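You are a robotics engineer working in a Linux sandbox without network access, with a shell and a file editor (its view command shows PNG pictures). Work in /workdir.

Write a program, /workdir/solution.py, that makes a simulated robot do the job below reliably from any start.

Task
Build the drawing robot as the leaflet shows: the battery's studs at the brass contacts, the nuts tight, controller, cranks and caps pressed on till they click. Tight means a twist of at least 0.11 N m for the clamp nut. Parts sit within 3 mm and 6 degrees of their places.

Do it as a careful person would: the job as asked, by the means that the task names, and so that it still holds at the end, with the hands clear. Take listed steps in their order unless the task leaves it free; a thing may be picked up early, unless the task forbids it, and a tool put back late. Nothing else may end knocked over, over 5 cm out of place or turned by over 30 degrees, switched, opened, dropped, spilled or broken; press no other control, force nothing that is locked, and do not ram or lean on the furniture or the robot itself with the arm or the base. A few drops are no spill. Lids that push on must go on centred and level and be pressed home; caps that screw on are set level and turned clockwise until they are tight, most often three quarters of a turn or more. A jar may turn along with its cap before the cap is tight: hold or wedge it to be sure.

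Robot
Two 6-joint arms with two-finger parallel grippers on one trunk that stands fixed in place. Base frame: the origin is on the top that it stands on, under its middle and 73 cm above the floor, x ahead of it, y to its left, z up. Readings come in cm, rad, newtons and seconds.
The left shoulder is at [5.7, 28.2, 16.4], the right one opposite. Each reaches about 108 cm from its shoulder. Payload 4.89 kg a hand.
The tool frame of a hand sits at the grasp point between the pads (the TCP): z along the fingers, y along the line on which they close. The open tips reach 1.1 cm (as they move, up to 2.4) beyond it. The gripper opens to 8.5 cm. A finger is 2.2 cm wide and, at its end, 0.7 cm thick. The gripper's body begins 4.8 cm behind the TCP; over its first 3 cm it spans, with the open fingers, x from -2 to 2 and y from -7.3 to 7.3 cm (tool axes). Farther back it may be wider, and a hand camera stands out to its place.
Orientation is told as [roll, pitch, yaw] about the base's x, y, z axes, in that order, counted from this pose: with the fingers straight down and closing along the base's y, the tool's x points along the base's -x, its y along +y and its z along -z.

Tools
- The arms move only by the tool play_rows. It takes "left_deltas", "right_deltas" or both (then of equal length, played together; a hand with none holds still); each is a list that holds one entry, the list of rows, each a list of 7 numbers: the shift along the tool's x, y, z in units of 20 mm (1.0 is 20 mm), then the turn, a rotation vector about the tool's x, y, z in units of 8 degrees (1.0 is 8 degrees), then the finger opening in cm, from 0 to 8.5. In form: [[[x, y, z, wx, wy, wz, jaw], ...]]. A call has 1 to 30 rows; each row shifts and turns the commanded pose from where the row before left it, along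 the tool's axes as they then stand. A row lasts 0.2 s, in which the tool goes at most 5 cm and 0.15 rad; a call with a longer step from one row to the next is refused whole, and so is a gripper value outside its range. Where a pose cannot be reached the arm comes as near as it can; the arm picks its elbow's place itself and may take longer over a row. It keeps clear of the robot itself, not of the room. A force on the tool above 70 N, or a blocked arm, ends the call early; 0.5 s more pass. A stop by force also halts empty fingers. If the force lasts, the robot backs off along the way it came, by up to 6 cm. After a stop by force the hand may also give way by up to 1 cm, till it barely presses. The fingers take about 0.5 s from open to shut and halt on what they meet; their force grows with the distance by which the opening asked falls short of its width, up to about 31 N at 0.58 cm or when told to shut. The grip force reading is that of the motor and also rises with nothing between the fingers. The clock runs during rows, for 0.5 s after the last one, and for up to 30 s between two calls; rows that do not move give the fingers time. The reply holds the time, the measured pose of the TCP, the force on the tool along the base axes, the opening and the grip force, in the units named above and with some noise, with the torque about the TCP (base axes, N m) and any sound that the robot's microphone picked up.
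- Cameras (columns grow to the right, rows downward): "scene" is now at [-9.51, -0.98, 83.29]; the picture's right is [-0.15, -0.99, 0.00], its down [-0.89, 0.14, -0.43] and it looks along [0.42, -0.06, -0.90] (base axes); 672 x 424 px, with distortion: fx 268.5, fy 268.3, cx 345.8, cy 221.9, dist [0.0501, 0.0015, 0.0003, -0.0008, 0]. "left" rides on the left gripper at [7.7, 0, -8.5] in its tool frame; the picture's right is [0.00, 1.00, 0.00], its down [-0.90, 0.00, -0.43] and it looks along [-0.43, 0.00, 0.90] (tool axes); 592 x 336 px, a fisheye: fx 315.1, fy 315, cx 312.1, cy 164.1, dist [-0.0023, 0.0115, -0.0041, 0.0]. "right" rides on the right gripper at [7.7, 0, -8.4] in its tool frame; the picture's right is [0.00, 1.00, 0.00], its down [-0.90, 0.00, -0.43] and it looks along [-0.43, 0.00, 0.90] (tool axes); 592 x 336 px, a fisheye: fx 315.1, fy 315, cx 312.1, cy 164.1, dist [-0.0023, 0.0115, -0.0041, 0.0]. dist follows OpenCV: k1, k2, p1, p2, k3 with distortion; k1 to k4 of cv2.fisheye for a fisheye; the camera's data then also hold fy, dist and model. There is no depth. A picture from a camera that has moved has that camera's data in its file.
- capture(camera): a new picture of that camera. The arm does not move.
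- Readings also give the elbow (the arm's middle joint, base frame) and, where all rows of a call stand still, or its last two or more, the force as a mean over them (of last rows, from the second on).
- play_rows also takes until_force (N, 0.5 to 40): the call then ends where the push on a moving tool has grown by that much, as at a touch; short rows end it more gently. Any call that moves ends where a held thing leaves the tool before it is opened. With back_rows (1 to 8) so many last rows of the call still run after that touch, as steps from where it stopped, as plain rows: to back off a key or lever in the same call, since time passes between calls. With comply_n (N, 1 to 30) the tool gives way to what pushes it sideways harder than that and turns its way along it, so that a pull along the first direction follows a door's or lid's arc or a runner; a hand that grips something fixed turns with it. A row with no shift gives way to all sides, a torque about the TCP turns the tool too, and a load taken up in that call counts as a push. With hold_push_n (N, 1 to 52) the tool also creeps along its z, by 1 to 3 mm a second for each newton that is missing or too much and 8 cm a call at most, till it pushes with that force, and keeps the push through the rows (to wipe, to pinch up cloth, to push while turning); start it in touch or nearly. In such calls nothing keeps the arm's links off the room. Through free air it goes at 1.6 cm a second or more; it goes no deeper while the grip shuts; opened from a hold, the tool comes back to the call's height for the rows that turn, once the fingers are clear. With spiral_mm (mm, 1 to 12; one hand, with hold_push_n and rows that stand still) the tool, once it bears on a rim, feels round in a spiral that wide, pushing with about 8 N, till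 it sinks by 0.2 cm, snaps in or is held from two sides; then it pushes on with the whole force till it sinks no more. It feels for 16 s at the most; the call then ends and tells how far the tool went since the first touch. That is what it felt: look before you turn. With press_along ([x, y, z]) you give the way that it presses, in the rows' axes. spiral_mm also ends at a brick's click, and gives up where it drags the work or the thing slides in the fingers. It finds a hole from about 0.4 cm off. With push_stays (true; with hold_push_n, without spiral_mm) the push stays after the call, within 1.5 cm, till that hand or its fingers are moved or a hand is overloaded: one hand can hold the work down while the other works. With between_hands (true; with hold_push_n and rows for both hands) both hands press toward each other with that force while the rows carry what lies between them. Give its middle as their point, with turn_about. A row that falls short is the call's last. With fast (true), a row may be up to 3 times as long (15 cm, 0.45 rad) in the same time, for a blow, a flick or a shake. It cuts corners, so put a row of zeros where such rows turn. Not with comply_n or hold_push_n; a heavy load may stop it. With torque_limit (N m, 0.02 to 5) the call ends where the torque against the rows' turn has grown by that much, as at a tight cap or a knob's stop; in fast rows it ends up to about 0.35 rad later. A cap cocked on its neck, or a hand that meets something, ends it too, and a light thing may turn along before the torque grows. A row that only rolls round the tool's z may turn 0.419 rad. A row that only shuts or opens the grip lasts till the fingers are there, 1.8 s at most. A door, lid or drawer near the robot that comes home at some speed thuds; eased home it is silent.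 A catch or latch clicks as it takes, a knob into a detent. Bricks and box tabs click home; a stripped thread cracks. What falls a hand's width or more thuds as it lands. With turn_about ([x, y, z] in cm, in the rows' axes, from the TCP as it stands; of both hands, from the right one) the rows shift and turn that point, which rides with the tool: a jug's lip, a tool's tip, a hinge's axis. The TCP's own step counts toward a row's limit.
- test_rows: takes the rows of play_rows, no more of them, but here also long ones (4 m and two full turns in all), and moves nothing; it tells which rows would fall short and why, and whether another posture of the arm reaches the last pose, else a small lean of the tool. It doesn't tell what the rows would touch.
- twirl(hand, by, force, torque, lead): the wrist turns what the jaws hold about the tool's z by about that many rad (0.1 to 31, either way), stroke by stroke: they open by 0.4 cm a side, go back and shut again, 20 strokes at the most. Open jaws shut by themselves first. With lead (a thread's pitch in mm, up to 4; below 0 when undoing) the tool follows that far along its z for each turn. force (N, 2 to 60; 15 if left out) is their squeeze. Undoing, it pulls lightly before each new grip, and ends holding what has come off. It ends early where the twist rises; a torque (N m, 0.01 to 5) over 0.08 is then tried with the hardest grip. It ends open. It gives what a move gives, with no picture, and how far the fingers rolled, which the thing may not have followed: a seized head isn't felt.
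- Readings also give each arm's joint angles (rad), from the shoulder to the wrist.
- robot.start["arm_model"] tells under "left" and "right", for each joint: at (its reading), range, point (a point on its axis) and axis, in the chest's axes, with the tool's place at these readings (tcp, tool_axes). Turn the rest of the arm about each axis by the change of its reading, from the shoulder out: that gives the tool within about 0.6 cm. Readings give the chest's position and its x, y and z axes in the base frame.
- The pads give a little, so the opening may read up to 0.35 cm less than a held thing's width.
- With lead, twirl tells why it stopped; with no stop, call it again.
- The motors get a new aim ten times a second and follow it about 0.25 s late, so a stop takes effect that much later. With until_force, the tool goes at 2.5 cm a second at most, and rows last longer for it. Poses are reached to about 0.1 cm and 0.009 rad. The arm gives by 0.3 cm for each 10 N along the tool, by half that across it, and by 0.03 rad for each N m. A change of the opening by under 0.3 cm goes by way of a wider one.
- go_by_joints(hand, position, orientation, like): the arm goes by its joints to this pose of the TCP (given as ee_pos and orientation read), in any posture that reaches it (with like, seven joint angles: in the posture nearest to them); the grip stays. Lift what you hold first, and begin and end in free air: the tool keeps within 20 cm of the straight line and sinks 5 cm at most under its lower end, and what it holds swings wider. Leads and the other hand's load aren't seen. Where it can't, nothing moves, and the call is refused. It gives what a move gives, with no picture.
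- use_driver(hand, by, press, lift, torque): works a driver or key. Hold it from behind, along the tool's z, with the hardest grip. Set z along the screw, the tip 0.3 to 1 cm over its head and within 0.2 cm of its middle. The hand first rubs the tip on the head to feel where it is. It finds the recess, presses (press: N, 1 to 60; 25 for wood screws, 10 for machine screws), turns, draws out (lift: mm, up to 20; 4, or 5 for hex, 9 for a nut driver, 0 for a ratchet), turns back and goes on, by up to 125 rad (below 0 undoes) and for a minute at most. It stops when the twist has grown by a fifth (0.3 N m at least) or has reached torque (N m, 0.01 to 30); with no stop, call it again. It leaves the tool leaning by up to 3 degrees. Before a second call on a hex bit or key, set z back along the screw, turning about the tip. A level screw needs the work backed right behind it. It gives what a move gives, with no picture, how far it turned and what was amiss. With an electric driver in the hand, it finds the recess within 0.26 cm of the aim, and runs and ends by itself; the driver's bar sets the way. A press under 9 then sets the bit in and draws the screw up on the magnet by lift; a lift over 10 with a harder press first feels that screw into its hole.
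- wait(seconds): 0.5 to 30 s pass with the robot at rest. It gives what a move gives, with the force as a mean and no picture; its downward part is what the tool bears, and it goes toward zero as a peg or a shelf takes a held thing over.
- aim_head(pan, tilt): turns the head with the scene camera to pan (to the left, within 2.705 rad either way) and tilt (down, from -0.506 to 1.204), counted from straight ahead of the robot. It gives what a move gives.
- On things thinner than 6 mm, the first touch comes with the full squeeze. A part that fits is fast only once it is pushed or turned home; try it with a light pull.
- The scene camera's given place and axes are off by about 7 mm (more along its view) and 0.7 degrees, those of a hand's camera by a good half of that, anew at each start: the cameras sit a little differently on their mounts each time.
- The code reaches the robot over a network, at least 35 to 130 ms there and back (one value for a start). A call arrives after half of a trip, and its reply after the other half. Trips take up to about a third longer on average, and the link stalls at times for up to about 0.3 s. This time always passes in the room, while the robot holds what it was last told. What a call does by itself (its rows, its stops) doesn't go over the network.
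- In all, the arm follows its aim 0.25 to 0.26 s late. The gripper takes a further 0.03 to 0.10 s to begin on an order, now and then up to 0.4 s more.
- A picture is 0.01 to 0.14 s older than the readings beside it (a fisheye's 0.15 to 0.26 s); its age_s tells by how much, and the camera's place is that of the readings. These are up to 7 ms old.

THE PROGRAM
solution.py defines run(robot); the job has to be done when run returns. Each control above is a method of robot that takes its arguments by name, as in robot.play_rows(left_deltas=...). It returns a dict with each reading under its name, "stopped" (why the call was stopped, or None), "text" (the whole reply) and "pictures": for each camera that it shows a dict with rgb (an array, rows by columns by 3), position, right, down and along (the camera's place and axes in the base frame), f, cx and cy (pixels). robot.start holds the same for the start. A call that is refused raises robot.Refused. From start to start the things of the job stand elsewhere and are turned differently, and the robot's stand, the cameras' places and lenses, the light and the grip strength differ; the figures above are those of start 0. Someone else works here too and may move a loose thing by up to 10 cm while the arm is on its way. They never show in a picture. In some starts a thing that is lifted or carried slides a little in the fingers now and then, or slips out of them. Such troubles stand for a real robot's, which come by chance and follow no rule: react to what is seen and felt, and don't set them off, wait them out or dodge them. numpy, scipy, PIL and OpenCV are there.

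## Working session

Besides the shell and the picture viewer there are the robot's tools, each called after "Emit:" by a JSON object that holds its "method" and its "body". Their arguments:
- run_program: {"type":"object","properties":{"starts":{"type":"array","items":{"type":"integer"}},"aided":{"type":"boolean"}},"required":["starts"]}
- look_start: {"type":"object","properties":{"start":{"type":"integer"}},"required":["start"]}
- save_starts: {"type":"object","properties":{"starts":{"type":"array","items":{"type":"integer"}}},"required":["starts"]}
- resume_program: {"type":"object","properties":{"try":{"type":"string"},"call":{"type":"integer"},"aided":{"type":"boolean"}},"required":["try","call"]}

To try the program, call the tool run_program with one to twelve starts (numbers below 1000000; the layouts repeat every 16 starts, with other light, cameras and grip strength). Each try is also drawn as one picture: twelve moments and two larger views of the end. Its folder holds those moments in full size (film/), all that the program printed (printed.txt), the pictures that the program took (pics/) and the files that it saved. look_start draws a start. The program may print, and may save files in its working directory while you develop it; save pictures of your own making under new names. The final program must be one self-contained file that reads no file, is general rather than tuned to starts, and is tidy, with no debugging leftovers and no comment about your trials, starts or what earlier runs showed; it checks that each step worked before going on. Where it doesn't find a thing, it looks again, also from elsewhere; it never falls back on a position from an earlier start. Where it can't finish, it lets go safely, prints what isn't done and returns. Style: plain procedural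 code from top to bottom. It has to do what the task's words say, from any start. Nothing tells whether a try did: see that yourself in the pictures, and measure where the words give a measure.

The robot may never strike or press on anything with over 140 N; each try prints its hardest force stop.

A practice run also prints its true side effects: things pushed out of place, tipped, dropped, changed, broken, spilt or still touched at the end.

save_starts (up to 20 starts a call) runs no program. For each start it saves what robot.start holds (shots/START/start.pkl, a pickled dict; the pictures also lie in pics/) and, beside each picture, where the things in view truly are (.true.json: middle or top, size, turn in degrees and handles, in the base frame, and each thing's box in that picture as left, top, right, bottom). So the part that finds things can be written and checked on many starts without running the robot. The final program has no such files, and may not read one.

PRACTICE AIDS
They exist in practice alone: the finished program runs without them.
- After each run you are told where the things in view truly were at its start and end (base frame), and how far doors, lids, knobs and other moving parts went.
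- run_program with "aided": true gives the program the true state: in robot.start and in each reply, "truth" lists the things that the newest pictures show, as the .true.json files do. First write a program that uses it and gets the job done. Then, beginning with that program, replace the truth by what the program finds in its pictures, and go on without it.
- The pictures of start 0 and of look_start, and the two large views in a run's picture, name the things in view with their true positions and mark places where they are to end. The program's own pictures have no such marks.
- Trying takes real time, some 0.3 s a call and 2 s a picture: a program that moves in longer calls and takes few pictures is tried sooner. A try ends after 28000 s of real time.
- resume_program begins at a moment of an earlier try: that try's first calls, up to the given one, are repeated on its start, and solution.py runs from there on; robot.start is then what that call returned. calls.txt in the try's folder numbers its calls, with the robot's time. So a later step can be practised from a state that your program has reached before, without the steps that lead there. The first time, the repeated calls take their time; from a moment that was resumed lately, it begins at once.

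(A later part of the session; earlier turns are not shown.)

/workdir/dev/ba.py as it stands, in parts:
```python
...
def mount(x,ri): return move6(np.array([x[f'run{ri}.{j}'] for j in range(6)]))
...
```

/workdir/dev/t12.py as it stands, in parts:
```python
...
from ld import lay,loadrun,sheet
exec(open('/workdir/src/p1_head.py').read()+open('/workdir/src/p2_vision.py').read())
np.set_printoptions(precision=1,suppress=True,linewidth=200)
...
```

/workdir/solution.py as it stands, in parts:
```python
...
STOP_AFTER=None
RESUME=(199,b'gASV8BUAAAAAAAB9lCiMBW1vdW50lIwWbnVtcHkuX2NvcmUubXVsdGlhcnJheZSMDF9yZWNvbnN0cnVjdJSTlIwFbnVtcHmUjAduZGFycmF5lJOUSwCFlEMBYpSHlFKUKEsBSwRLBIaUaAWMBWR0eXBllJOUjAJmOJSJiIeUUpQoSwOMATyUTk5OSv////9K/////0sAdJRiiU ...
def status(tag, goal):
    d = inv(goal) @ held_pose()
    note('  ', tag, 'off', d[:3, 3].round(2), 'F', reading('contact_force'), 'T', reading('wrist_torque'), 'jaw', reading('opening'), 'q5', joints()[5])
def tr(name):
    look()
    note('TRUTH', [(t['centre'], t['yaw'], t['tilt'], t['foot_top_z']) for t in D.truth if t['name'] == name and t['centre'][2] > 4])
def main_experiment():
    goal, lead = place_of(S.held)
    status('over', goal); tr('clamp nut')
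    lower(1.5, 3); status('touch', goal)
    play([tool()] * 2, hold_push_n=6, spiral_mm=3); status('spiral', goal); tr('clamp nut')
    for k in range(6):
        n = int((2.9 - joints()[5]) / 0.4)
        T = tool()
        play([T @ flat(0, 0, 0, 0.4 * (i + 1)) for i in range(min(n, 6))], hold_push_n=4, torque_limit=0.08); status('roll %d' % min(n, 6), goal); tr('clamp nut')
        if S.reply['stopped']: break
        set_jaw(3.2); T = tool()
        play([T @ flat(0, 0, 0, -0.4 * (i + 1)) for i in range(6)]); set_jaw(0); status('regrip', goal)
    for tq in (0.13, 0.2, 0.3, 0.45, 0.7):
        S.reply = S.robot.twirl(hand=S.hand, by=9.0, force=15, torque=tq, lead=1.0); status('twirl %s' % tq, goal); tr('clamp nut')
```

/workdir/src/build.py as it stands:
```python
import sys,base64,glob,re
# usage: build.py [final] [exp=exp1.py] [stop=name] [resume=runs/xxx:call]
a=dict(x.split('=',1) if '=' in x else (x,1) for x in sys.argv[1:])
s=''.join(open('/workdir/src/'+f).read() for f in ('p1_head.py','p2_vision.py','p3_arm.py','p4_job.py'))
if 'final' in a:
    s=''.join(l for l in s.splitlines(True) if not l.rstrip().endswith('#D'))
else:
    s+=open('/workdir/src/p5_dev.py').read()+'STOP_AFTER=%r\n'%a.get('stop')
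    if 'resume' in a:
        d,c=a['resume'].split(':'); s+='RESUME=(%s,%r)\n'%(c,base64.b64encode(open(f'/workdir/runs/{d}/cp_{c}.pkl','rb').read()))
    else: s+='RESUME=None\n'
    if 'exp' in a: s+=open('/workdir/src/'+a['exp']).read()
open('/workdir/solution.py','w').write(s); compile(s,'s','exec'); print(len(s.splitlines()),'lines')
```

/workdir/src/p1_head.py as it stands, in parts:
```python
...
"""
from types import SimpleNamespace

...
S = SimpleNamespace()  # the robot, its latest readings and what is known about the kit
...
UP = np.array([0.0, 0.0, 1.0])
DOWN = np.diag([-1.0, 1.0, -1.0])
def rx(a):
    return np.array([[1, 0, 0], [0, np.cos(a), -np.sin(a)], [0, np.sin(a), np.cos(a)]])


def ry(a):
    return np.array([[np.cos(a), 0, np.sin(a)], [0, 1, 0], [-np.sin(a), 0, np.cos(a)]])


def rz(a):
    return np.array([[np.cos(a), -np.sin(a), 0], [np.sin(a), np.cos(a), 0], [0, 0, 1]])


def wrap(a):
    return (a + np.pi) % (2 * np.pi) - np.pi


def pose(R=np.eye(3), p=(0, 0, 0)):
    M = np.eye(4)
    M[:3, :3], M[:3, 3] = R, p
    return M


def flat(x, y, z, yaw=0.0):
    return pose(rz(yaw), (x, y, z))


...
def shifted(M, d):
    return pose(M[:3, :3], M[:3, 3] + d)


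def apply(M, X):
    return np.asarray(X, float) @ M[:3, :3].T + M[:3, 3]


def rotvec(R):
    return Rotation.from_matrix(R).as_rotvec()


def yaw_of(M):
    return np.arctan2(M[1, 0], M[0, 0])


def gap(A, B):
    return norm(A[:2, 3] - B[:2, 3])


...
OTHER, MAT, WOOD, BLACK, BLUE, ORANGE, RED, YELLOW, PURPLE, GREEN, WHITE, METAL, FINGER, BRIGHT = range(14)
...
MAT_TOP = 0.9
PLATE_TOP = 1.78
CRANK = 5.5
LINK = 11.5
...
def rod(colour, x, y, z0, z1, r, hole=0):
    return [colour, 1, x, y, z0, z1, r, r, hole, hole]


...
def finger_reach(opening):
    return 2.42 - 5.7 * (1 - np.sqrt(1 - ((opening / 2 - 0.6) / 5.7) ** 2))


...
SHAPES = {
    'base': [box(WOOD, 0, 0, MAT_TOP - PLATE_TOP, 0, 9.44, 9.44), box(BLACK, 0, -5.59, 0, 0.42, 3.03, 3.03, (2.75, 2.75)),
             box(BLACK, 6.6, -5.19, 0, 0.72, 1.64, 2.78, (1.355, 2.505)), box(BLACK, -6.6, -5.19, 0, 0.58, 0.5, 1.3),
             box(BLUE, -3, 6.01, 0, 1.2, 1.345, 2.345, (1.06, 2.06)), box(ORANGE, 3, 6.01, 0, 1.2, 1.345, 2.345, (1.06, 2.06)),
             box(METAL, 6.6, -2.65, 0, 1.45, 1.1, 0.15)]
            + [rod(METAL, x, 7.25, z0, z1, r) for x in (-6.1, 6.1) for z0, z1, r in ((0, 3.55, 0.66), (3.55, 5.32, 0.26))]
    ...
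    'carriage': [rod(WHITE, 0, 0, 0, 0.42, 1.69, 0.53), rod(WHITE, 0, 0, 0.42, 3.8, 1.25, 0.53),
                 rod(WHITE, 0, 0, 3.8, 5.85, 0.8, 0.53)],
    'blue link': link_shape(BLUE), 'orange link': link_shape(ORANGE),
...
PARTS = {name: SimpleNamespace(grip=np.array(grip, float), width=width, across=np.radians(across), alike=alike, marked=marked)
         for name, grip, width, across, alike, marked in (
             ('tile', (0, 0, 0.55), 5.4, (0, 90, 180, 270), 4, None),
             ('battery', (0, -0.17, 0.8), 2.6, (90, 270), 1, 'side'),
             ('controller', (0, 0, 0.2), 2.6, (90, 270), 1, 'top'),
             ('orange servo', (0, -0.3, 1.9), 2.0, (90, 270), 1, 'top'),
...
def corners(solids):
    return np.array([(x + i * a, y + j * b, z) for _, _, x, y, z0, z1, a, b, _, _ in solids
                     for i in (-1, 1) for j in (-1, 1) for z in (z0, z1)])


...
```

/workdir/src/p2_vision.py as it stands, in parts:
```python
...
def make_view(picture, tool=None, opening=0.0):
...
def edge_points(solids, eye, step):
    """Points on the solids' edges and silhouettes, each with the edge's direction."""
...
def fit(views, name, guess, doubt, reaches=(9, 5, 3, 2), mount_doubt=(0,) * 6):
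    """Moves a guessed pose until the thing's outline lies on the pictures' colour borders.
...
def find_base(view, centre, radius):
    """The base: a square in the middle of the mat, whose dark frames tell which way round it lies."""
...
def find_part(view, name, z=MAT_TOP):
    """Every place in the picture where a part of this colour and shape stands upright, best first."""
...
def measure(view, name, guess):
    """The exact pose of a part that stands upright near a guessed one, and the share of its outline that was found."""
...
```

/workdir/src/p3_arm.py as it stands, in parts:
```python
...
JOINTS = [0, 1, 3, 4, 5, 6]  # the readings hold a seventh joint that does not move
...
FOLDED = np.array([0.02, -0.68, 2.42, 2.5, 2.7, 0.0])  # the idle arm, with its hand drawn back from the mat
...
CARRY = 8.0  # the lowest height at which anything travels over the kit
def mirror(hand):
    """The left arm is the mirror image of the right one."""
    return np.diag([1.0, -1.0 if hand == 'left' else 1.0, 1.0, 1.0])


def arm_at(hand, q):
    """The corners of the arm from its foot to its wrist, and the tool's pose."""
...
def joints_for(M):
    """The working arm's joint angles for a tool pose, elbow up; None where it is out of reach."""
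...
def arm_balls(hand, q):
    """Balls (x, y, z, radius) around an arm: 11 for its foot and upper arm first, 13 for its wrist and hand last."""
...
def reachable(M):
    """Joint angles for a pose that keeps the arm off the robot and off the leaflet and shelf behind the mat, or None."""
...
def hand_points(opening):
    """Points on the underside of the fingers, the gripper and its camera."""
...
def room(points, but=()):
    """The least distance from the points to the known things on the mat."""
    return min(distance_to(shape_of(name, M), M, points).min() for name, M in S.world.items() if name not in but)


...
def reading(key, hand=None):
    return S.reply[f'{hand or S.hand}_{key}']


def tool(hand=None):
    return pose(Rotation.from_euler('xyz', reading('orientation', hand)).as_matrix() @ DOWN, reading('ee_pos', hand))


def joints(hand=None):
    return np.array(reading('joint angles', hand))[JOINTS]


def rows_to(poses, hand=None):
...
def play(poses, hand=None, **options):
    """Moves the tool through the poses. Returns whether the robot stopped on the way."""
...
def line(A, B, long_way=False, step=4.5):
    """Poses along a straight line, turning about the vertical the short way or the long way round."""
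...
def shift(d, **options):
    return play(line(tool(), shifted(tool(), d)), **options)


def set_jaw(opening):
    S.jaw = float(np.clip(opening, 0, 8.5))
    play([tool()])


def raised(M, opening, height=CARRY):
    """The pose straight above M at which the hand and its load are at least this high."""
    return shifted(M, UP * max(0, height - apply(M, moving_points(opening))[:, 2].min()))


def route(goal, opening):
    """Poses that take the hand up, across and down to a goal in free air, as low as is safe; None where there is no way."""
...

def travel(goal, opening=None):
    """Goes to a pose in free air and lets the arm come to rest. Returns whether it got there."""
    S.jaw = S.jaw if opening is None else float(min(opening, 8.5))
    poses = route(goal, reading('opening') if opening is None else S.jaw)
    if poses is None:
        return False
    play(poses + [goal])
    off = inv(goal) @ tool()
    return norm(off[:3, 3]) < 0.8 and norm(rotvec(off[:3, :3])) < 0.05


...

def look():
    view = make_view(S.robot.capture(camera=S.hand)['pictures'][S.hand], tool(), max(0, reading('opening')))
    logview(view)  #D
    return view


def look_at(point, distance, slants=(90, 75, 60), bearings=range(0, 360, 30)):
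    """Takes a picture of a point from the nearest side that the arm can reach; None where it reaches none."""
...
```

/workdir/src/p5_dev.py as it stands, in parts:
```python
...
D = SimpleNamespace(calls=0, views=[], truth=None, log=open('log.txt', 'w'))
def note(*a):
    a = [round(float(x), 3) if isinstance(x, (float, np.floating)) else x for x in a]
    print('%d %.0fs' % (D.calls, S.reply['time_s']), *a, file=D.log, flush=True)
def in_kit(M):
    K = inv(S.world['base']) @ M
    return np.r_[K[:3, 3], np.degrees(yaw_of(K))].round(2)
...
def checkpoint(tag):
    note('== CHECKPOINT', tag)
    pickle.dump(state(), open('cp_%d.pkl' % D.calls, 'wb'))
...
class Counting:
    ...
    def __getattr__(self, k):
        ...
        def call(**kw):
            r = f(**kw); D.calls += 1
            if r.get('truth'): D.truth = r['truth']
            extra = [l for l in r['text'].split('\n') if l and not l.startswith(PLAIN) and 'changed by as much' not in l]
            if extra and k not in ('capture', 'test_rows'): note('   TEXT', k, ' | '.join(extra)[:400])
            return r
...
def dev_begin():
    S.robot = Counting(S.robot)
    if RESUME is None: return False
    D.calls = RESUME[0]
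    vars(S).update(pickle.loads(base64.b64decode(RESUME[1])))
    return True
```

View /workdir/dev/o.png

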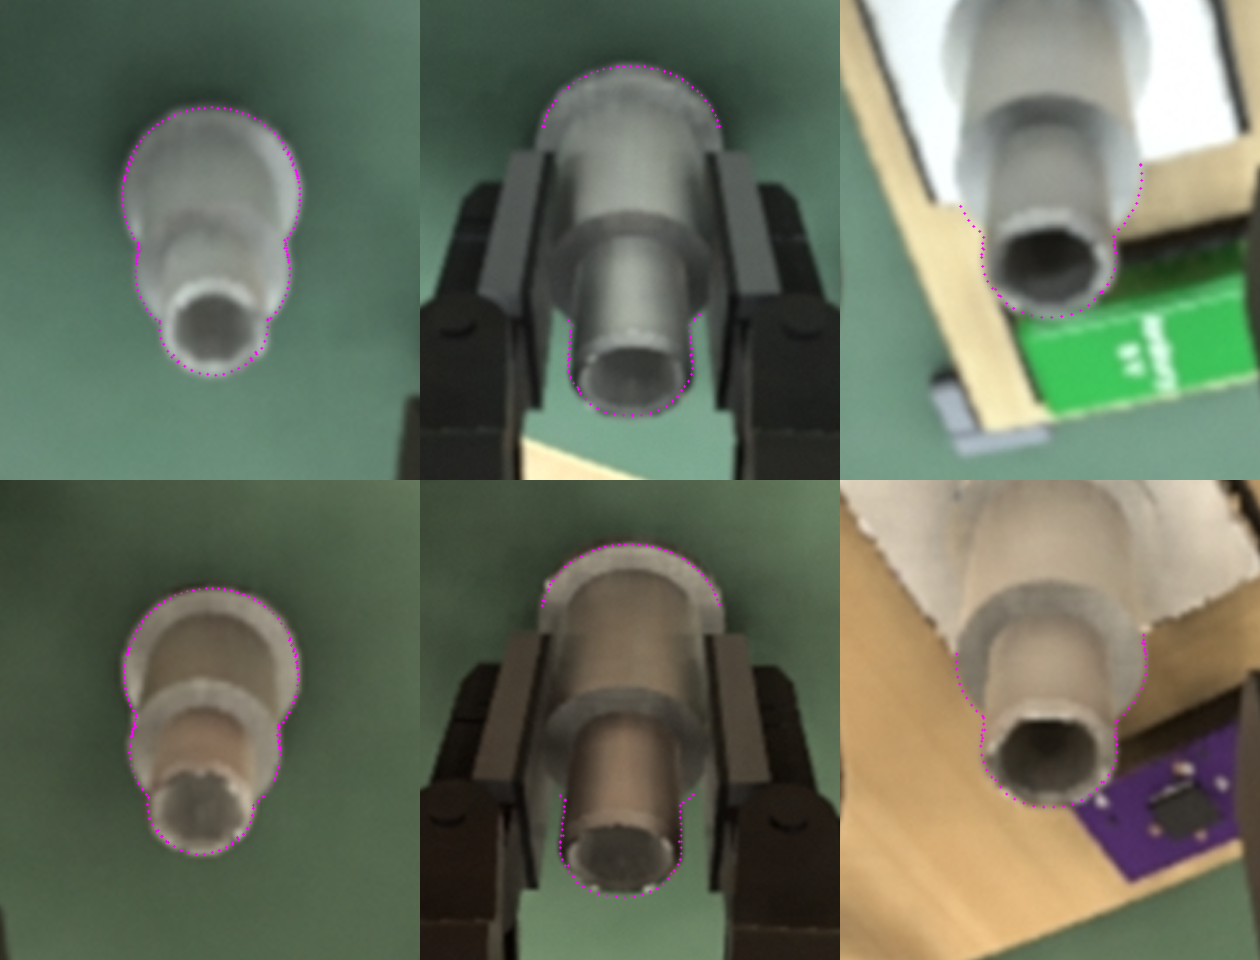

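```bash
cd /workdir/src; python3 - <<'E'
def sub(f,a,b,n=1):
    s=open(f).read(); assert s.count(a)>=1,(f,a); open(f,'w').write(s.replace(a,b) if n==0 else s.replace(a,b,n))
h,v,a='p1_head.py','p2_vision.py','p3_arm.py'
sub(h,"rod(WHITE, 0, 0, 3.8, 5.85, 0.8, 0.53)],","rod(WHITE, 0, 0, 3.8, 5.72, 0.8, 0.53), rod(WHITE, 0, 0, 5.72, 5.97, 0.68, 0.53)],")
s=open(a).read()
i=s.index("def travel("); j=s.index("def look():")
s=s[:i]+'''def can_follow(poses):
    """Asks the robot whether its arm could follow these poses."""
    rows = rows_to(poses[::-(len(poses) // 30 + 1)][::-1])
    text = S.robot.test_rows(**{f'{S.hand}_deltas': [rows]})['text']
    if 'short' in text: note('   TEST', text[:200])  #D
    return 'short' not in text


def travel(goal, opening=None, then=()):
    """Goes to a pose in free air, if the poses that are to follow are in reach too. Returns whether it got there."""
    poses = route(goal, reading('opening') if opening is None else opening)
    if poses is None or not can_follow(poses + list(then)):
        return False
    S.jaw = S.jaw if opening is None else float(opening)
    play(poses + [goal])
    off = inv(goal) @ tool()
    return norm(off[:3, 3]) < 0.8 and norm(rotvec(off[:3, :3])) < 0.05


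def settle(goal, point, within):
    """Corrects the tool's pose until a point that rides with it is where the goal puts it."""
    for _ in range(6):
        off, turn = apply(goal, point) - apply(tool(), point), norm(rotvec(goal[:3, :3] @ tool()[:3, :3].T))
        if norm(off[:2]) < within and abs(off[2]) < 0.15 and turn < 0.009:
            break
        play(line(tool(), goal if turn > 0.007 else shifted(tool(), off)))


def lower(depth, force, step=0.5):
    """Goes straight down until the tool is pushed back with this force. Returns whether it was."""
    return play(line(tool(), shifted(tool(), -depth * UP), step=step), until_force=force)


def descend_to(M):
    """Goes across to the spot above a pose and down to it. Returns whether the way down was free."""
    above = shifted(M, UP * max(0, tool()[2, 3] - M[2, 3]))
    return not play(line(tool(), above) + line(above, M, step=0.5), until_force=4)


'''+s[j:]
open(a,'w').write(s)
E
cat > p4_job.py <<'E'
# ---------------------------------------------------------------- getting to know the kit

def set_base(M):
    S.world['base'], S.world['mat'] = M, shifted(M, (MAT_TOP - PLATE_TOP) * UP)


def locate_kit():
    """Finds the base in the head camera's picture, and looks about if it is not in it."""
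    pan, tilt = S.reply['head pan, tilt']
    picture = S.reply['pictures']['scene']
    for d_pan, d_tilt in ((0, 0), (0, -0.12), (-0.2, 0), (0.2, 0)):
        if d_pan or d_tilt:
            S.robot.aim_head(pan=pan + d_pan, tilt=tilt + d_tilt)
            picture = S.robot.capture(camera='scene')['pictures']['scene']
        M = find_base(make_view(picture), (45, 0), 45)
        if M is not None:
            return set_base(M)
    raise RuntimeError('the base plate is not in sight')


def choose_arm():
    """The arm in front of the leaflet works; the other one folds its hand out of the way."""
    model = S.reply['arm_model']['right']
    S.foot, S.limits = np.add(model['point'][0], S.reply['chest position']), np.array(model['range'])[JOINTS]
    S.hand, idle = sorted(('left', 'right'), key=lambda hand: apply(inv(S.world['base']) @ mirror(hand), S.foot)[1])
    start = joints(idle)
    ends = [arm_at(idle, start + (FOLDED - start) * t)[1] for t in np.linspace(0, 1, 11)]
    play([M for A, B in zip(ends, ends[1:]) for M in line(A, B)], idle)
    head_post = np.c_[np.linspace((0, 0, 0), (-8, 0, 80), 17), np.full(17, 3.5)]
    S.rest_of_robot = np.vstack([arm_balls(idle, joints(idle)), head_post])


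def fit_base(views, guess):
    for _ in range(2):
        guess, share = fit(views, 'base', guess, (1, 1, 0, 0, 0, 0.05), (14, 8, 5, 3, 2), (0.4,) * 3 + (0.01,) * 3)
        set_base(guess)
    note('calib', share, guess[:2, 3], np.degrees(yaw_of(guess)), S.mount[:3, 3], rotvec(S.mount[:3, :3]))  #D
    return share


def calibrate():
    """Looks at the base from all round and from both ends of the mat, to learn its exact pose and how the camera
    sits on the hand. Returns the pictures of the mat's ends."""
    views, centre = [], S.world['base'][:3, 3]
    outward = np.degrees(np.arctan2(*(centre - apply(mirror(S.hand), S.foot))[1::-1]))
    sweep = np.array([-135, -70, 0, 70, 135]) * (1 if S.hand == 'left' else -1) * (1 if joints()[5] > 0 else -1)
    for bearing in outward + sweep:
        view = look_at(centre, 21, (70,), (bearing,)) or look_at(centre, 23, (70,), (bearing - 25, bearing + 25))
        guess = view and (S.world['base'] if views else find_base(view, centre[:2], 4))
        if guess is not None:
            views.append(view)
            fit_base(views, guess)
    ends = [view for point in survey_points()[:2] for view in [look_at(point, 33) or look_at(point, 26)] if view]
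    if len(views) < 3 or fit_base(views + ends, S.world['base']) < 0.5:
        raise RuntimeError('the base plate could not be measured')
    return ends


def survey_points():
    near_side = np.sign(apply(inv(S.world['mat']), tool()[:3, 3])[0])
    spots = [(24, -1), (-24, -1), (-14, 0), (-28, -8), (-28, 7), (14, 0), (28, 7), (28, -8), (0, -10)]
    return [apply(S.world['mat'], (x * near_side, y, 0)) for x, y in spots]


def spot_parts(views, names):
    """Enters the best match for each of these parts into the world, the large parts first."""
    for name in sorted(names, key=lambda name: -np.ptp(corners(SHAPES[name]), axis=0).max()):
        found = [f for view in views for f in find_part(view, name) if f[0] > 1.2]
        if found:
            S.world[name] = max(found, key=lambda f: f[0])[1]
            note('spot', name, [round(float(f[0]), 2) for f in found], in_kit(S.world[name]))  #D


def survey(names, first=()):
    """Looks over the mat, spot by spot, until these parts are found."""
    for point in list(first) + survey_points():
        missing = [name for name in names if name not in S.world]
        if not missing:
            return
        view = look_at(point, 33) or look_at(point, 26)
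        if view is not None:
            spot_parts([view], missing)


# ---------------------------------------------------------------- where each part belongs

def pin(colour):
    """The foot of a crank's pin."""
    return apply(S.world[f'{colour} crank'], (CRANK, 0, 1.0))


def place_of(name):
    """The pose in which a part is fitted, and how high above it the part can first touch something."""
    base, colour = S.world['base'], name.split()[0]
    side = 1 if colour in ('orange', 'second') else -1
    if name in ('tile', 'battery', 'controller', 'bar'):
        x, y, z, lead = {'tile': (0, -5.59, 0, 0.45), 'battery': (6.6, -5.19, 0, 1.45),
                         'controller': (-6.6, -5.19, 0, 0.6), 'bar': (0, 7.25, 3.62, 1.72)}[name]
        return base @ flat(x, y, z), lead
    if 'servo' in name:
        return base @ flat(3 * side, 6.01, 0), 1.2
    if 'nut' in name:
        return base @ flat(6.1 * side, 7.25, 4.62), 0.72
    if 'crank' in name:
        shaft = apply(inv(base) @ S.world[f'{colour} servo'], (0, -1, 4.0))
        return base @ flat(*shaft, np.radians(-90 + 65 * side)), 0.85
    if name == 'spacer':
        return flat(*pin('orange')), 2.9
    if name == 'carriage':
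        a, b = pin('blue'), pin('orange')
        half = (b - a)[:2] / 2
        middle = a[:2] + half + np.array([half[1], -half[0]]) * np.sqrt(LINK ** 2 / (half @ half) - 1)
        return flat(*middle, PLATE_TOP + 1.2), 0.1
    if 'link' in name:
        eye, neck = pin(colour) + UP * (colour == 'orange'), S.world['carriage'][:3, 3]
        way = (neck - eye)[:2]
        return flat(*(neck[:2] - way * LINK / norm(way)), eye[2], np.arctan2(way[1], way[0])), 2.3
    if name == 'pen':
        return flat(*S.world['carriage'][:3, 3]), 6.0
    return flat(*(pin(colour) + UP * (2 if colour == 'orange' else 1))), 0.9


def turns_of(name):
    """The turns about the vertical that leave a part the same."""
    count = PARTS[name].alike or 24
    return wrap(np.arange(count) * 2 * np.pi / count)


def placings(name, G):
    """The poses in which a part, gripped at pose G, can be put in its place, best first."""
    part, (goal, lead), options = PARTS[name], place_of(name), []
    for turn in turns_of(name):
        P = goal @ flat(0, 0, 0, turn)
        q = joints_for(P @ inv(G))
        if q is not None and abs(q[5]) < 2.85:
            space = room(apply(P @ inv(G), hand_points(part.width + 0.6)), [name])
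            cost = 2 * abs(turn) if part.alike else 0.3 * np.abs(q - joints()).max()
            options += [(cost + 3 * max(0, 1 - space), P)] * bool(space > 0.03)
    for _, P in sorted(options, key=lambda o: o[0]):
        if all(reachable(shifted(P @ inv(G), UP * z)) is not None for z in (0, lead + 7)):
            yield P


# ---------------------------------------------------------------- picking up

def held_pose():
    return tool() @ S.grip


def holding():
    """Whether the part is still between the fingers."""
    if S.held and reading('opening') < PARTS[S.held].width - 0.5:
        note('!!!! LOST', S.held, reading('opening'), in_kit(held_pose()))  #D
        S.last_seen, S.held = held_pose()[:3, 3], None
    return S.held is not None


def grasps(name, P):
    """Ways to grip a part at pose P, best first: the tool's pose, and whether the part can be fitted with that grip."""
    part, options = PARTS[name], []
    opening = min(part.width + 1.6, 8.5)
    leans = [(0, 0)] + [(s * a, 0) for a in (7, 12, 18, 25, 33) for s in (-1, 1)]
    leans += [(0, s * a) for a in (6, 9, 13, 20) for s in (-1, 1) if part.alike]
    for yaw in yaw_of(P) + (part.across if part.alike else turns_of(name)):
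        for pitch, roll in np.radians(leans):
            R = rz(yaw) @ DOWN @ ry(pitch) @ rx(roll)
            low = UP * (1.1 * abs(np.sin(pitch)) + (opening / 2 + 0.7) * abs(np.sin(roll)) * 0.8)
            M = pose(R, apply(P, part.grip) + low - R[:, 2] * finger_reach(part.width))
            q = joints_for(shifted(M, UP * (CARRY - MAT_TOP)))
            if q is not None:
                cost = 8 * abs(pitch) + 8 * abs(roll) + 5 * bool(roll) + 0.2 * np.abs(q - joints()).max() + 3 * max(0, 0.45 - q[2])
                options.append((cost, M, not roll, False))
    while options:
        options.sort(key=lambda o: -o[0])
        cost, M, direct, checked = options.pop()
        if checked:
            yield M, direct
        elif reachable(M) is not None and reachable(shifted(M, UP * (CARRY - MAT_TOP))) is not None:
            points = apply(M, hand_points(opening))
            space = room(points, [name, 'mat'])
            if space > 0.15 and points[20:, 2].min() > MAT_TOP + 0.3:
                fits = direct and next(placings(name, inv(M) @ P), None) is not None
                options.append((cost + 2 * max(0, 1.5 - space) + 5 * (direct and not fits), M, fits, True))


def squared(name, G):
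    """A part's pose in the tool's frame after the pads have centred it and turned it to lie flat on them."""
    part = PARTS[name]
    point, R = apply(G, part.grip), G[:3, :3]
    if part.alike:
        k = np.abs(R[1, :2]).argmax()
        R = R @ rz(np.arctan(R[1, 1] / R[1, 0]) if k == 0 else -np.arctan(R[1, 0] / R[1, 1]))
    return pose(R, point * [1, 0, 1] - R @ part.grip)


def measure_grip():
    """Measures how the part sits between the fingers. Returns whether it was seen there."""
    view, name = look(), S.held
    P = view.tool @ S.grip
    M, share = fit([view], name, P, (0.3, 0.3, 0.01, 0.002, 0.002, 0.02 * (PARTS[name].alike > 0)))
    F, share2 = fit([view], name, P, (0.3, 0.3, 0.3, 0.05, 0.05, 0.02 * (PARTS[name].alike > 0)))  #D
    d, f = inv(P) @ M, inv(P) @ F  #D
    note('grip', '%.2f' % share, (S.grip[:3, :3] @ d[:3, 3]).round(2), 'free %.2f' % share2, (S.grip[:3, :3] @ f[:3, 3]).round(2), (S.grip[:3, :3] @ rotvec(f[:3, :3])).round(2), truth_gap(name, M))  #D
    if share > 0.4:
        S.grip = inv(view.tool) @ M
    return share > 0.3


def pick(name):
    """Takes a part from where it lies. Returns whether it can be fitted with the grip that it has."""
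    part = PARTS[name]
    opening = min(part.width + 1.6, 8.5)
    for _ in range(8):
        survey([name], [S.last_seen])
        if name not in S.world:
            raise RuntimeError(f'the {name} was not found')
        known = S.world[name]
        S.last_seen = known[:3, 3]
        for M, direct in islice(grasps(name, known), 25):
            if travel(shifted(M, UP * max(3, CARRY - known[2, 3])), min(opening + 1, 8.5), [shifted(M, -0.3 * UP)]):
                break
        else:
            raise RuntimeError(f'the {name} lies where the hand cannot grip it')
        note('grasp', name, direct, 'lean %.0f' % np.degrees(np.arccos(-M[2, 2])), 'dir %.0f' % np.degrees(yaw_of(inv(S.world['base']) @ M)))  #D
        view = look()
        P, share = measure(view, name, known)
        note('measured', share, in_kit(P), truth_gap(name, P))  #D
        if share < 0.45 or gap(P, known) > 0.6 or abs(wrap(yaw_of(P) - yaw_of(known))) > 0.1:
            del S.world[name]
            spot_parts([view], [name])
            continue
        S.world[name], S.jaw, M = P, opening, P @ inv(known) @ M
        if not descend_to(M):
            note('!!!! blocked', tool()[2, 3] - M[2, 3])  #D
            continue
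        settle(M, (0, 0, 2), 0.15)
        set_jaw(0)
        note('closed', reading('opening'), reading('grip_force'), reading('contact_force'))  #D
        if -0.45 < reading('opening') - part.width < 0.25:
            S.held, S.grip = name, squared(name, inv(tool()) @ S.world.pop(name))
            if measure_grip():
                if name == 'pen':
                    S.world['pen stand'] = P
                return direct
            S.held, S.world[name] = None, P
        set_jaw(opening)
    raise RuntimeError(f'the {name} could not be gripped')


def let_go():
    S.world[S.held], S.held = held_pose(), None
    set_jaw(reading('opening') + 0.6)
    play(line(tool(), raised(shifted(tool(), 3 * UP), S.jaw)))


def set_down(name):
    """Lays the held part on a free spot of the mat, from which it can be gripped straight."""
    body = edge_points(SHAPES[name], UP + 30, 1.0)[0]
    middle = pose(p=-body.mean(0) * [1, 1, 0])
    yaw = yaw_of(inv(S.world['mat']) @ held_pose())
    spots = [S.world['mat'] @ flat(x, y, 0, yaw + turn) @ middle for turn in np.radians((0, 30, -30, 90, -90))
             for x in (-27, -22, -17, 17, 22, 27) for y in (-8, -4, 0, 4, 8)]
    for P in sorted(spots, key=lambda P: abs(norm(apply(mirror(S.hand), S.foot)[:2] - P[:2, 3]) - 55) + 9 * abs(wrap(yaw_of(P) - yaw_of(held_pose())))):
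        M = P @ inv(S.grip)
        if room(apply(P, body), ['mat']) > 3 and room(apply(M, hand_points(8.5)), ['mat']) > 1 and reachable(M) is not None:
            if travel(raised(M, reading('opening')), None, [M]):
                lower(tool()[2, 3] - M[2, 3] + 0.5, 3)
                S.last_seen = P[:3, 3]
                let_go()
                S.world[name] = P
                return
            if not holding():
                return
    raise RuntimeError(f'there is no free spot for the {name}')


# ---------------------------------------------------------------- fitting

def height_over(goal):
    return held_pose()[2, 3] - goal[2, 3]


def feel_for_hole(force):
    """Lets the robot feel round for the hole and push the part in. Returns whether it sank or is held from the sides."""
    play([tool()] * 2, hold_push_n=force, spiral_mm=4, press_along=[float(v) for v in -tool()[2, :3]])
    return any(word in S.reply['text'] for word in ('it sank', 'snap', 'click'))


def drop_in(goal, lead):
    """For parts that only have to slide into a frame or onto a pin."""
    lower(lead + 0.9, 3)
    status('touch', goal)  #D
    if height_over(goal) < 0.15:
        return True
    found = feel_for_hole(8)
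    status('felt', goal)  #D
    if height_over(goal) > 0.15:
        lower(height_over(goal) + 0.3, 6, 0.25)
    return height_over(goal) < (max(0.2, min(0.45, lead - 0.3)) if found else 0.15)


def press_on(goal, lead):
    """For parts that click."""
    S.heard = ''
    lower(lead + 0.9, 3, 0.25)
    status('touch', goal)  #D
    for push in (lambda: lower(lead + 0.9, 11, 0.15), lambda: feel_for_hole(25), lambda: lower(lead + 1.5, 32, 0.15)):
        if 'snap' in S.heard:
            break
        push()
        status('pushed', goal)  #D
    if 'snap' not in S.heard:
        return False
    lower(lead + 0.6, 6, 0.2)
    status('home', goal)  #D
    return True


def screw_on(goal, lead):
    """Sets a nut on its stud and turns it until it is tight."""
    lower(lead + 0.9, 3, 0.25)
    status('touch', goal)  #D
    found = feel_for_hole(6)
    status('felt', goal)  #D
    if not found:
        return False
    shift(0.2 * UP); status('pull', goal); shift(-0.2 * UP); status('back', goal)  #D
    turned = 0.0
    for _ in range(3):
        S.reply = S.robot.twirl(hand=S.hand, by=24.0, force=15, torque=0.25, lead=0.8)
        status('twirl', goal)  #D
        turned += float(S.reply['fingers rolled'])
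        if 'twist' in S.reply['text'] or 'too hard' in S.reply['text']:
            break
    note('turned', turned)  #D
    return True


def hop_in(over, point, depth, turn=None):
    """Lowers the held part from a pose just over a peg or hole; while it lands on the rim, tries again a little aside."""
    ring = [r * np.array([np.cos(a), np.sin(a), 0]) for r, n in ((0, 2), (0.13, 6), (0.28, 10)) for a in np.arange(n) * 2.4]
    for miss in ring:
        settle(shifted(over, miss), point, 0.06)
        touched = lower(depth, 2.5, 0.15)
        note('  hop', miss.round(2), touched, (apply(tool(), point) - apply(over, point)).round(2), reading('contact_force'), reading('wrist_torque'))  #D
        if not holding():
            return False
        if not touched or apply(over, point)[2] - apply(tool(), point)[2] > depth - 0.15:
            return True
        shift(UP * (apply(over, point)[2] - apply(tool(), point)[2]))
    return False


def hang_link(goal, lead):
    """Tilts the link to put its large eye on the loose carriage first, and then its small eye on the pin."""
    pin_top, neck_top = goal[2, 3] + 1.9, S.world['carriage'][2, 3] + 6
    to_large_eye, foot = pose(p=(LINK, 0, 0)), pin(S.held.split()[0])
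    large, small = apply(S.grip, (LINK, 0, 0)), S.grip[:3, 3]

    def tilted(z_large, z_small):
        eye = shifted(goal @ to_large_eye, UP * (z_large - goal[2, 3]))
        return eye @ pose(ry((z_small - z_large) / LINK)) @ inv(to_large_eye) @ inv(S.grip)

    if not hop_in(tilted(neck_top + 0.3, pin_top + 1.2), large, 0.95):
        return False
    over = tilted(neck_top - 0.65, pin_top + 0.25)
    over = shifted(over, (foot - apply(over, small)) * [1, 1, 0])
    way = (apply(tool(), large) - foot)[:2]
    over = pose(p=foot) @ flat(0, 0, 0, wrap(np.arctan2(way[1], way[0]) - yaw_of(goal))) @ pose(p=-foot) @ over
    if not hop_in(over, small, 0.7):
        return False
    P = held_pose()
    level = flat(*P[:2, 3], goal[2, 3] + 0.9, yaw_of(P)) @ inv(S.grip)
    play(line(tool(), level, step=0.15), until_force=4)
    status('level', goal)  #D
    lower(height_over(goal) + 0.3, 4, 0.25)
    status('down', goal)  #D
    return True


def slide_pen_in(goal, lead):
    if not hop_in(tool(), S.grip[:3, 3], 2.0):
        return False
    play(line(tool(), shifted(tool(), -UP * (height_over(goal) + 0.4)), step=0.4), until_force=4, comply_n=2)
    status('down', goal)  #D
    return height_over(goal) < 2.5


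def fit_part(name):
    """Carries the held part to its place and fits it. Returns whether it went home."""
    lead = place_of(name)[1]
    for goal in islice(placings(name, S.grip), 8):
        M = goal @ inv(S.grip)
        if travel(raised(shifted(M, UP * (lead + 1.2)), PARTS[name].width), None, [M]) or not holding():
            break
    else:
        raise RuntimeError(f'the {name} cannot be brought to its place')
    checkpoint(name + ' over')  #D
    method = (screw_on if 'nut' in name else hang_link if 'link' in name else slide_pen_in if name == 'pen'
              else press_on if name == 'controller' or 'crank' in name or 'cap' in name else drop_in)
    for turn in (0, 0.012, -0.012):
        if not holding() or not measure_grip():
            return False
        M = shifted(goal @ flat(0, 0, 0, turn * (method is not hang_link)) @ inv(S.grip), UP * (lead + 0.35))
        if method is not hang_link:
            descend_to(M)
            settle(M, S.grip[:3, 3], 0.07)
        if method(goal, lead):
            return holding()
        note('!!!! not home')  #D
        play(line(tool(), shifted(M, 0.9 * UP)))
    return False


def check_part(name):
    """Looks whether a part that was let go is in its place, and notes where exactly."""
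    goal, was, views = place_of(name)[0], S.world[name], []
    guess = flat(*was[:2, 3], goal[2, 3], yaw_of(was))
    S.jaw = 5
    play([tool()] * 2)
    for bearings in (None, (0, 15, -15, 180), (90, 75, 105, 270)):
        view = look_at(guess[:3, 3] + 2 * UP, 17, (58,), np.degrees(yaw_of(tool())) + np.array(bearings) + 45) if bearings else look()
        views += [view] if view else []
        M, share = fit(views, name, guess, (0.3, 0.3, 0, 0, 0, 0.05 * (PARTS[name].alike > 0)))
        note('placed', name, '%.2f' % share, in_kit(M), 'goal', in_kit(goal), truth_gap(name, M))  #D
        if name in ('carriage', 'blue link'):
            S.world['carriage'], seen = fit(views, 'carriage', S.world['carriage'], (0.3, 0.3, 0, 0, 0, 0))
            note('  carriage', '%.2f' % seen, in_kit(S.world['carriage']), truth_gap('carriage', S.world['carriage']))  #D
        S.world[name] = M
        if share > 0.55 and name not in ('carriage', 'blue link'):
            break
    return share > 0.35 and gap(M, goal) < 0.45


def mount_part(name):
    for _ in range(5):
        direct = pick(name)
        if direct and fit_part(name):
            let_go()
            if check_part(name):
                return
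            raise RuntimeError(f'the {name} is not in its place')
        if holding():
            set_down(name)
    raise RuntimeError(f'the {name} could not be fitted')


def run(robot):
    S.robot, S.reply, S.mount, S.world, S.done = robot, robot.start, np.eye(4), {}, []
    S.hand, S.held, S.jaw, S.heard, S.last_seen = None, None, 8.5, '', None
    resumed = dev_begin()  #D
    if 'main_experiment' in globals(): return main_experiment()  #D
    try:
        if not resumed:  #D
            locate_kit()
            choose_arm()
            spot_parts(calibrate(), PARTS)
            survey(PARTS)
        for name in PARTS:
            if name in S.done: continue  #D
            checkpoint(name)  #D
            mount_part(name)
            S.done.append(name)
            if name == STOP_AFTER: break  #D
    except (RuntimeError, robot.Refused) as trouble:
        print('Stopped:', trouble)
    dev_end()  #D
E
python3 - <<'E'
def sub(f,a,b,n=1):
    s=open(f).read(); assert s.count(a)>=1,(f,a); open(f,'w').write(s.replace(a,b) if n==0 else s.replace(a,b,n))
sub('/workdir/src/p1_head.py',"from types import","from itertools import islice\nfrom types import")
sub('/workdir/src/p4_job.py',"survey([name], [S.last_seen])","survey([name], [S.last_seen] if S.last_seen is not None else [])")
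open('/workdir/src/p5_dev.py','a').write('''def status(tag, goal):
    d = inv(goal) @ held_pose()
    note('  ', tag, 'off', d[:3, 3].round(2), 'F', reading('contact_force'), 'T', reading('wrist_torque'), 'jaw', reading('opening'))
TRUTH_NAMES = {'tile': 'drawing tile', 'battery': 'block battery', 'controller': 'plotter controller', 'bar': 'servo bar', 'first nut': 'clamp nut', 'second nut': 'clamp nut',
               'spacer': 'elbow spacer', 'carriage': 'pen carriage', 'pen': 'plotter pen', 'orange cap': 'orange elbow cap', 'blue cap': 'blue elbow cap'}
def truth_gap(name, M):
    if not D.truth: return ''
    body = corners(SHAPES[name]); c = apply(M, (body.min(0) + body.max(0)) / 2)
    ts = [t for t in D.truth if t['name'] == TRUTH_NAMES.get(name, name)]
    if not ts: return 'T-'
    t = min(ts, key=lambda t: norm(c - t['centre']))
    return 'T%s y%.0f t%s' % (np.round(t['centre'] - c, 1), t['yaw'], t['tilt'])
def dev_end():
    note('END', S.done)
    if D.truth:
        try:
            look_at(S.world['base'][:3, 3], 28)
            for t in D.truth: note('FINAL', t['name'], apply(inv(S.world['base']), t['centre']).round(2), round(t['yaw'] - np.degrees(yaw_of(S.world['base']))), 'tilt', t['tilt'])
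        except Exception as e: note('final look failed', e)
''')
sub('/workdir/src/p5_dev.py',"and 'changed by as much' not in l","and 'changed by as much' not in l and not l.startswith('truth')")
E
python3 build.py; python3 -m pyflakes ../solution.py 2>/dev/null | head
```

```text
1282 lines
```

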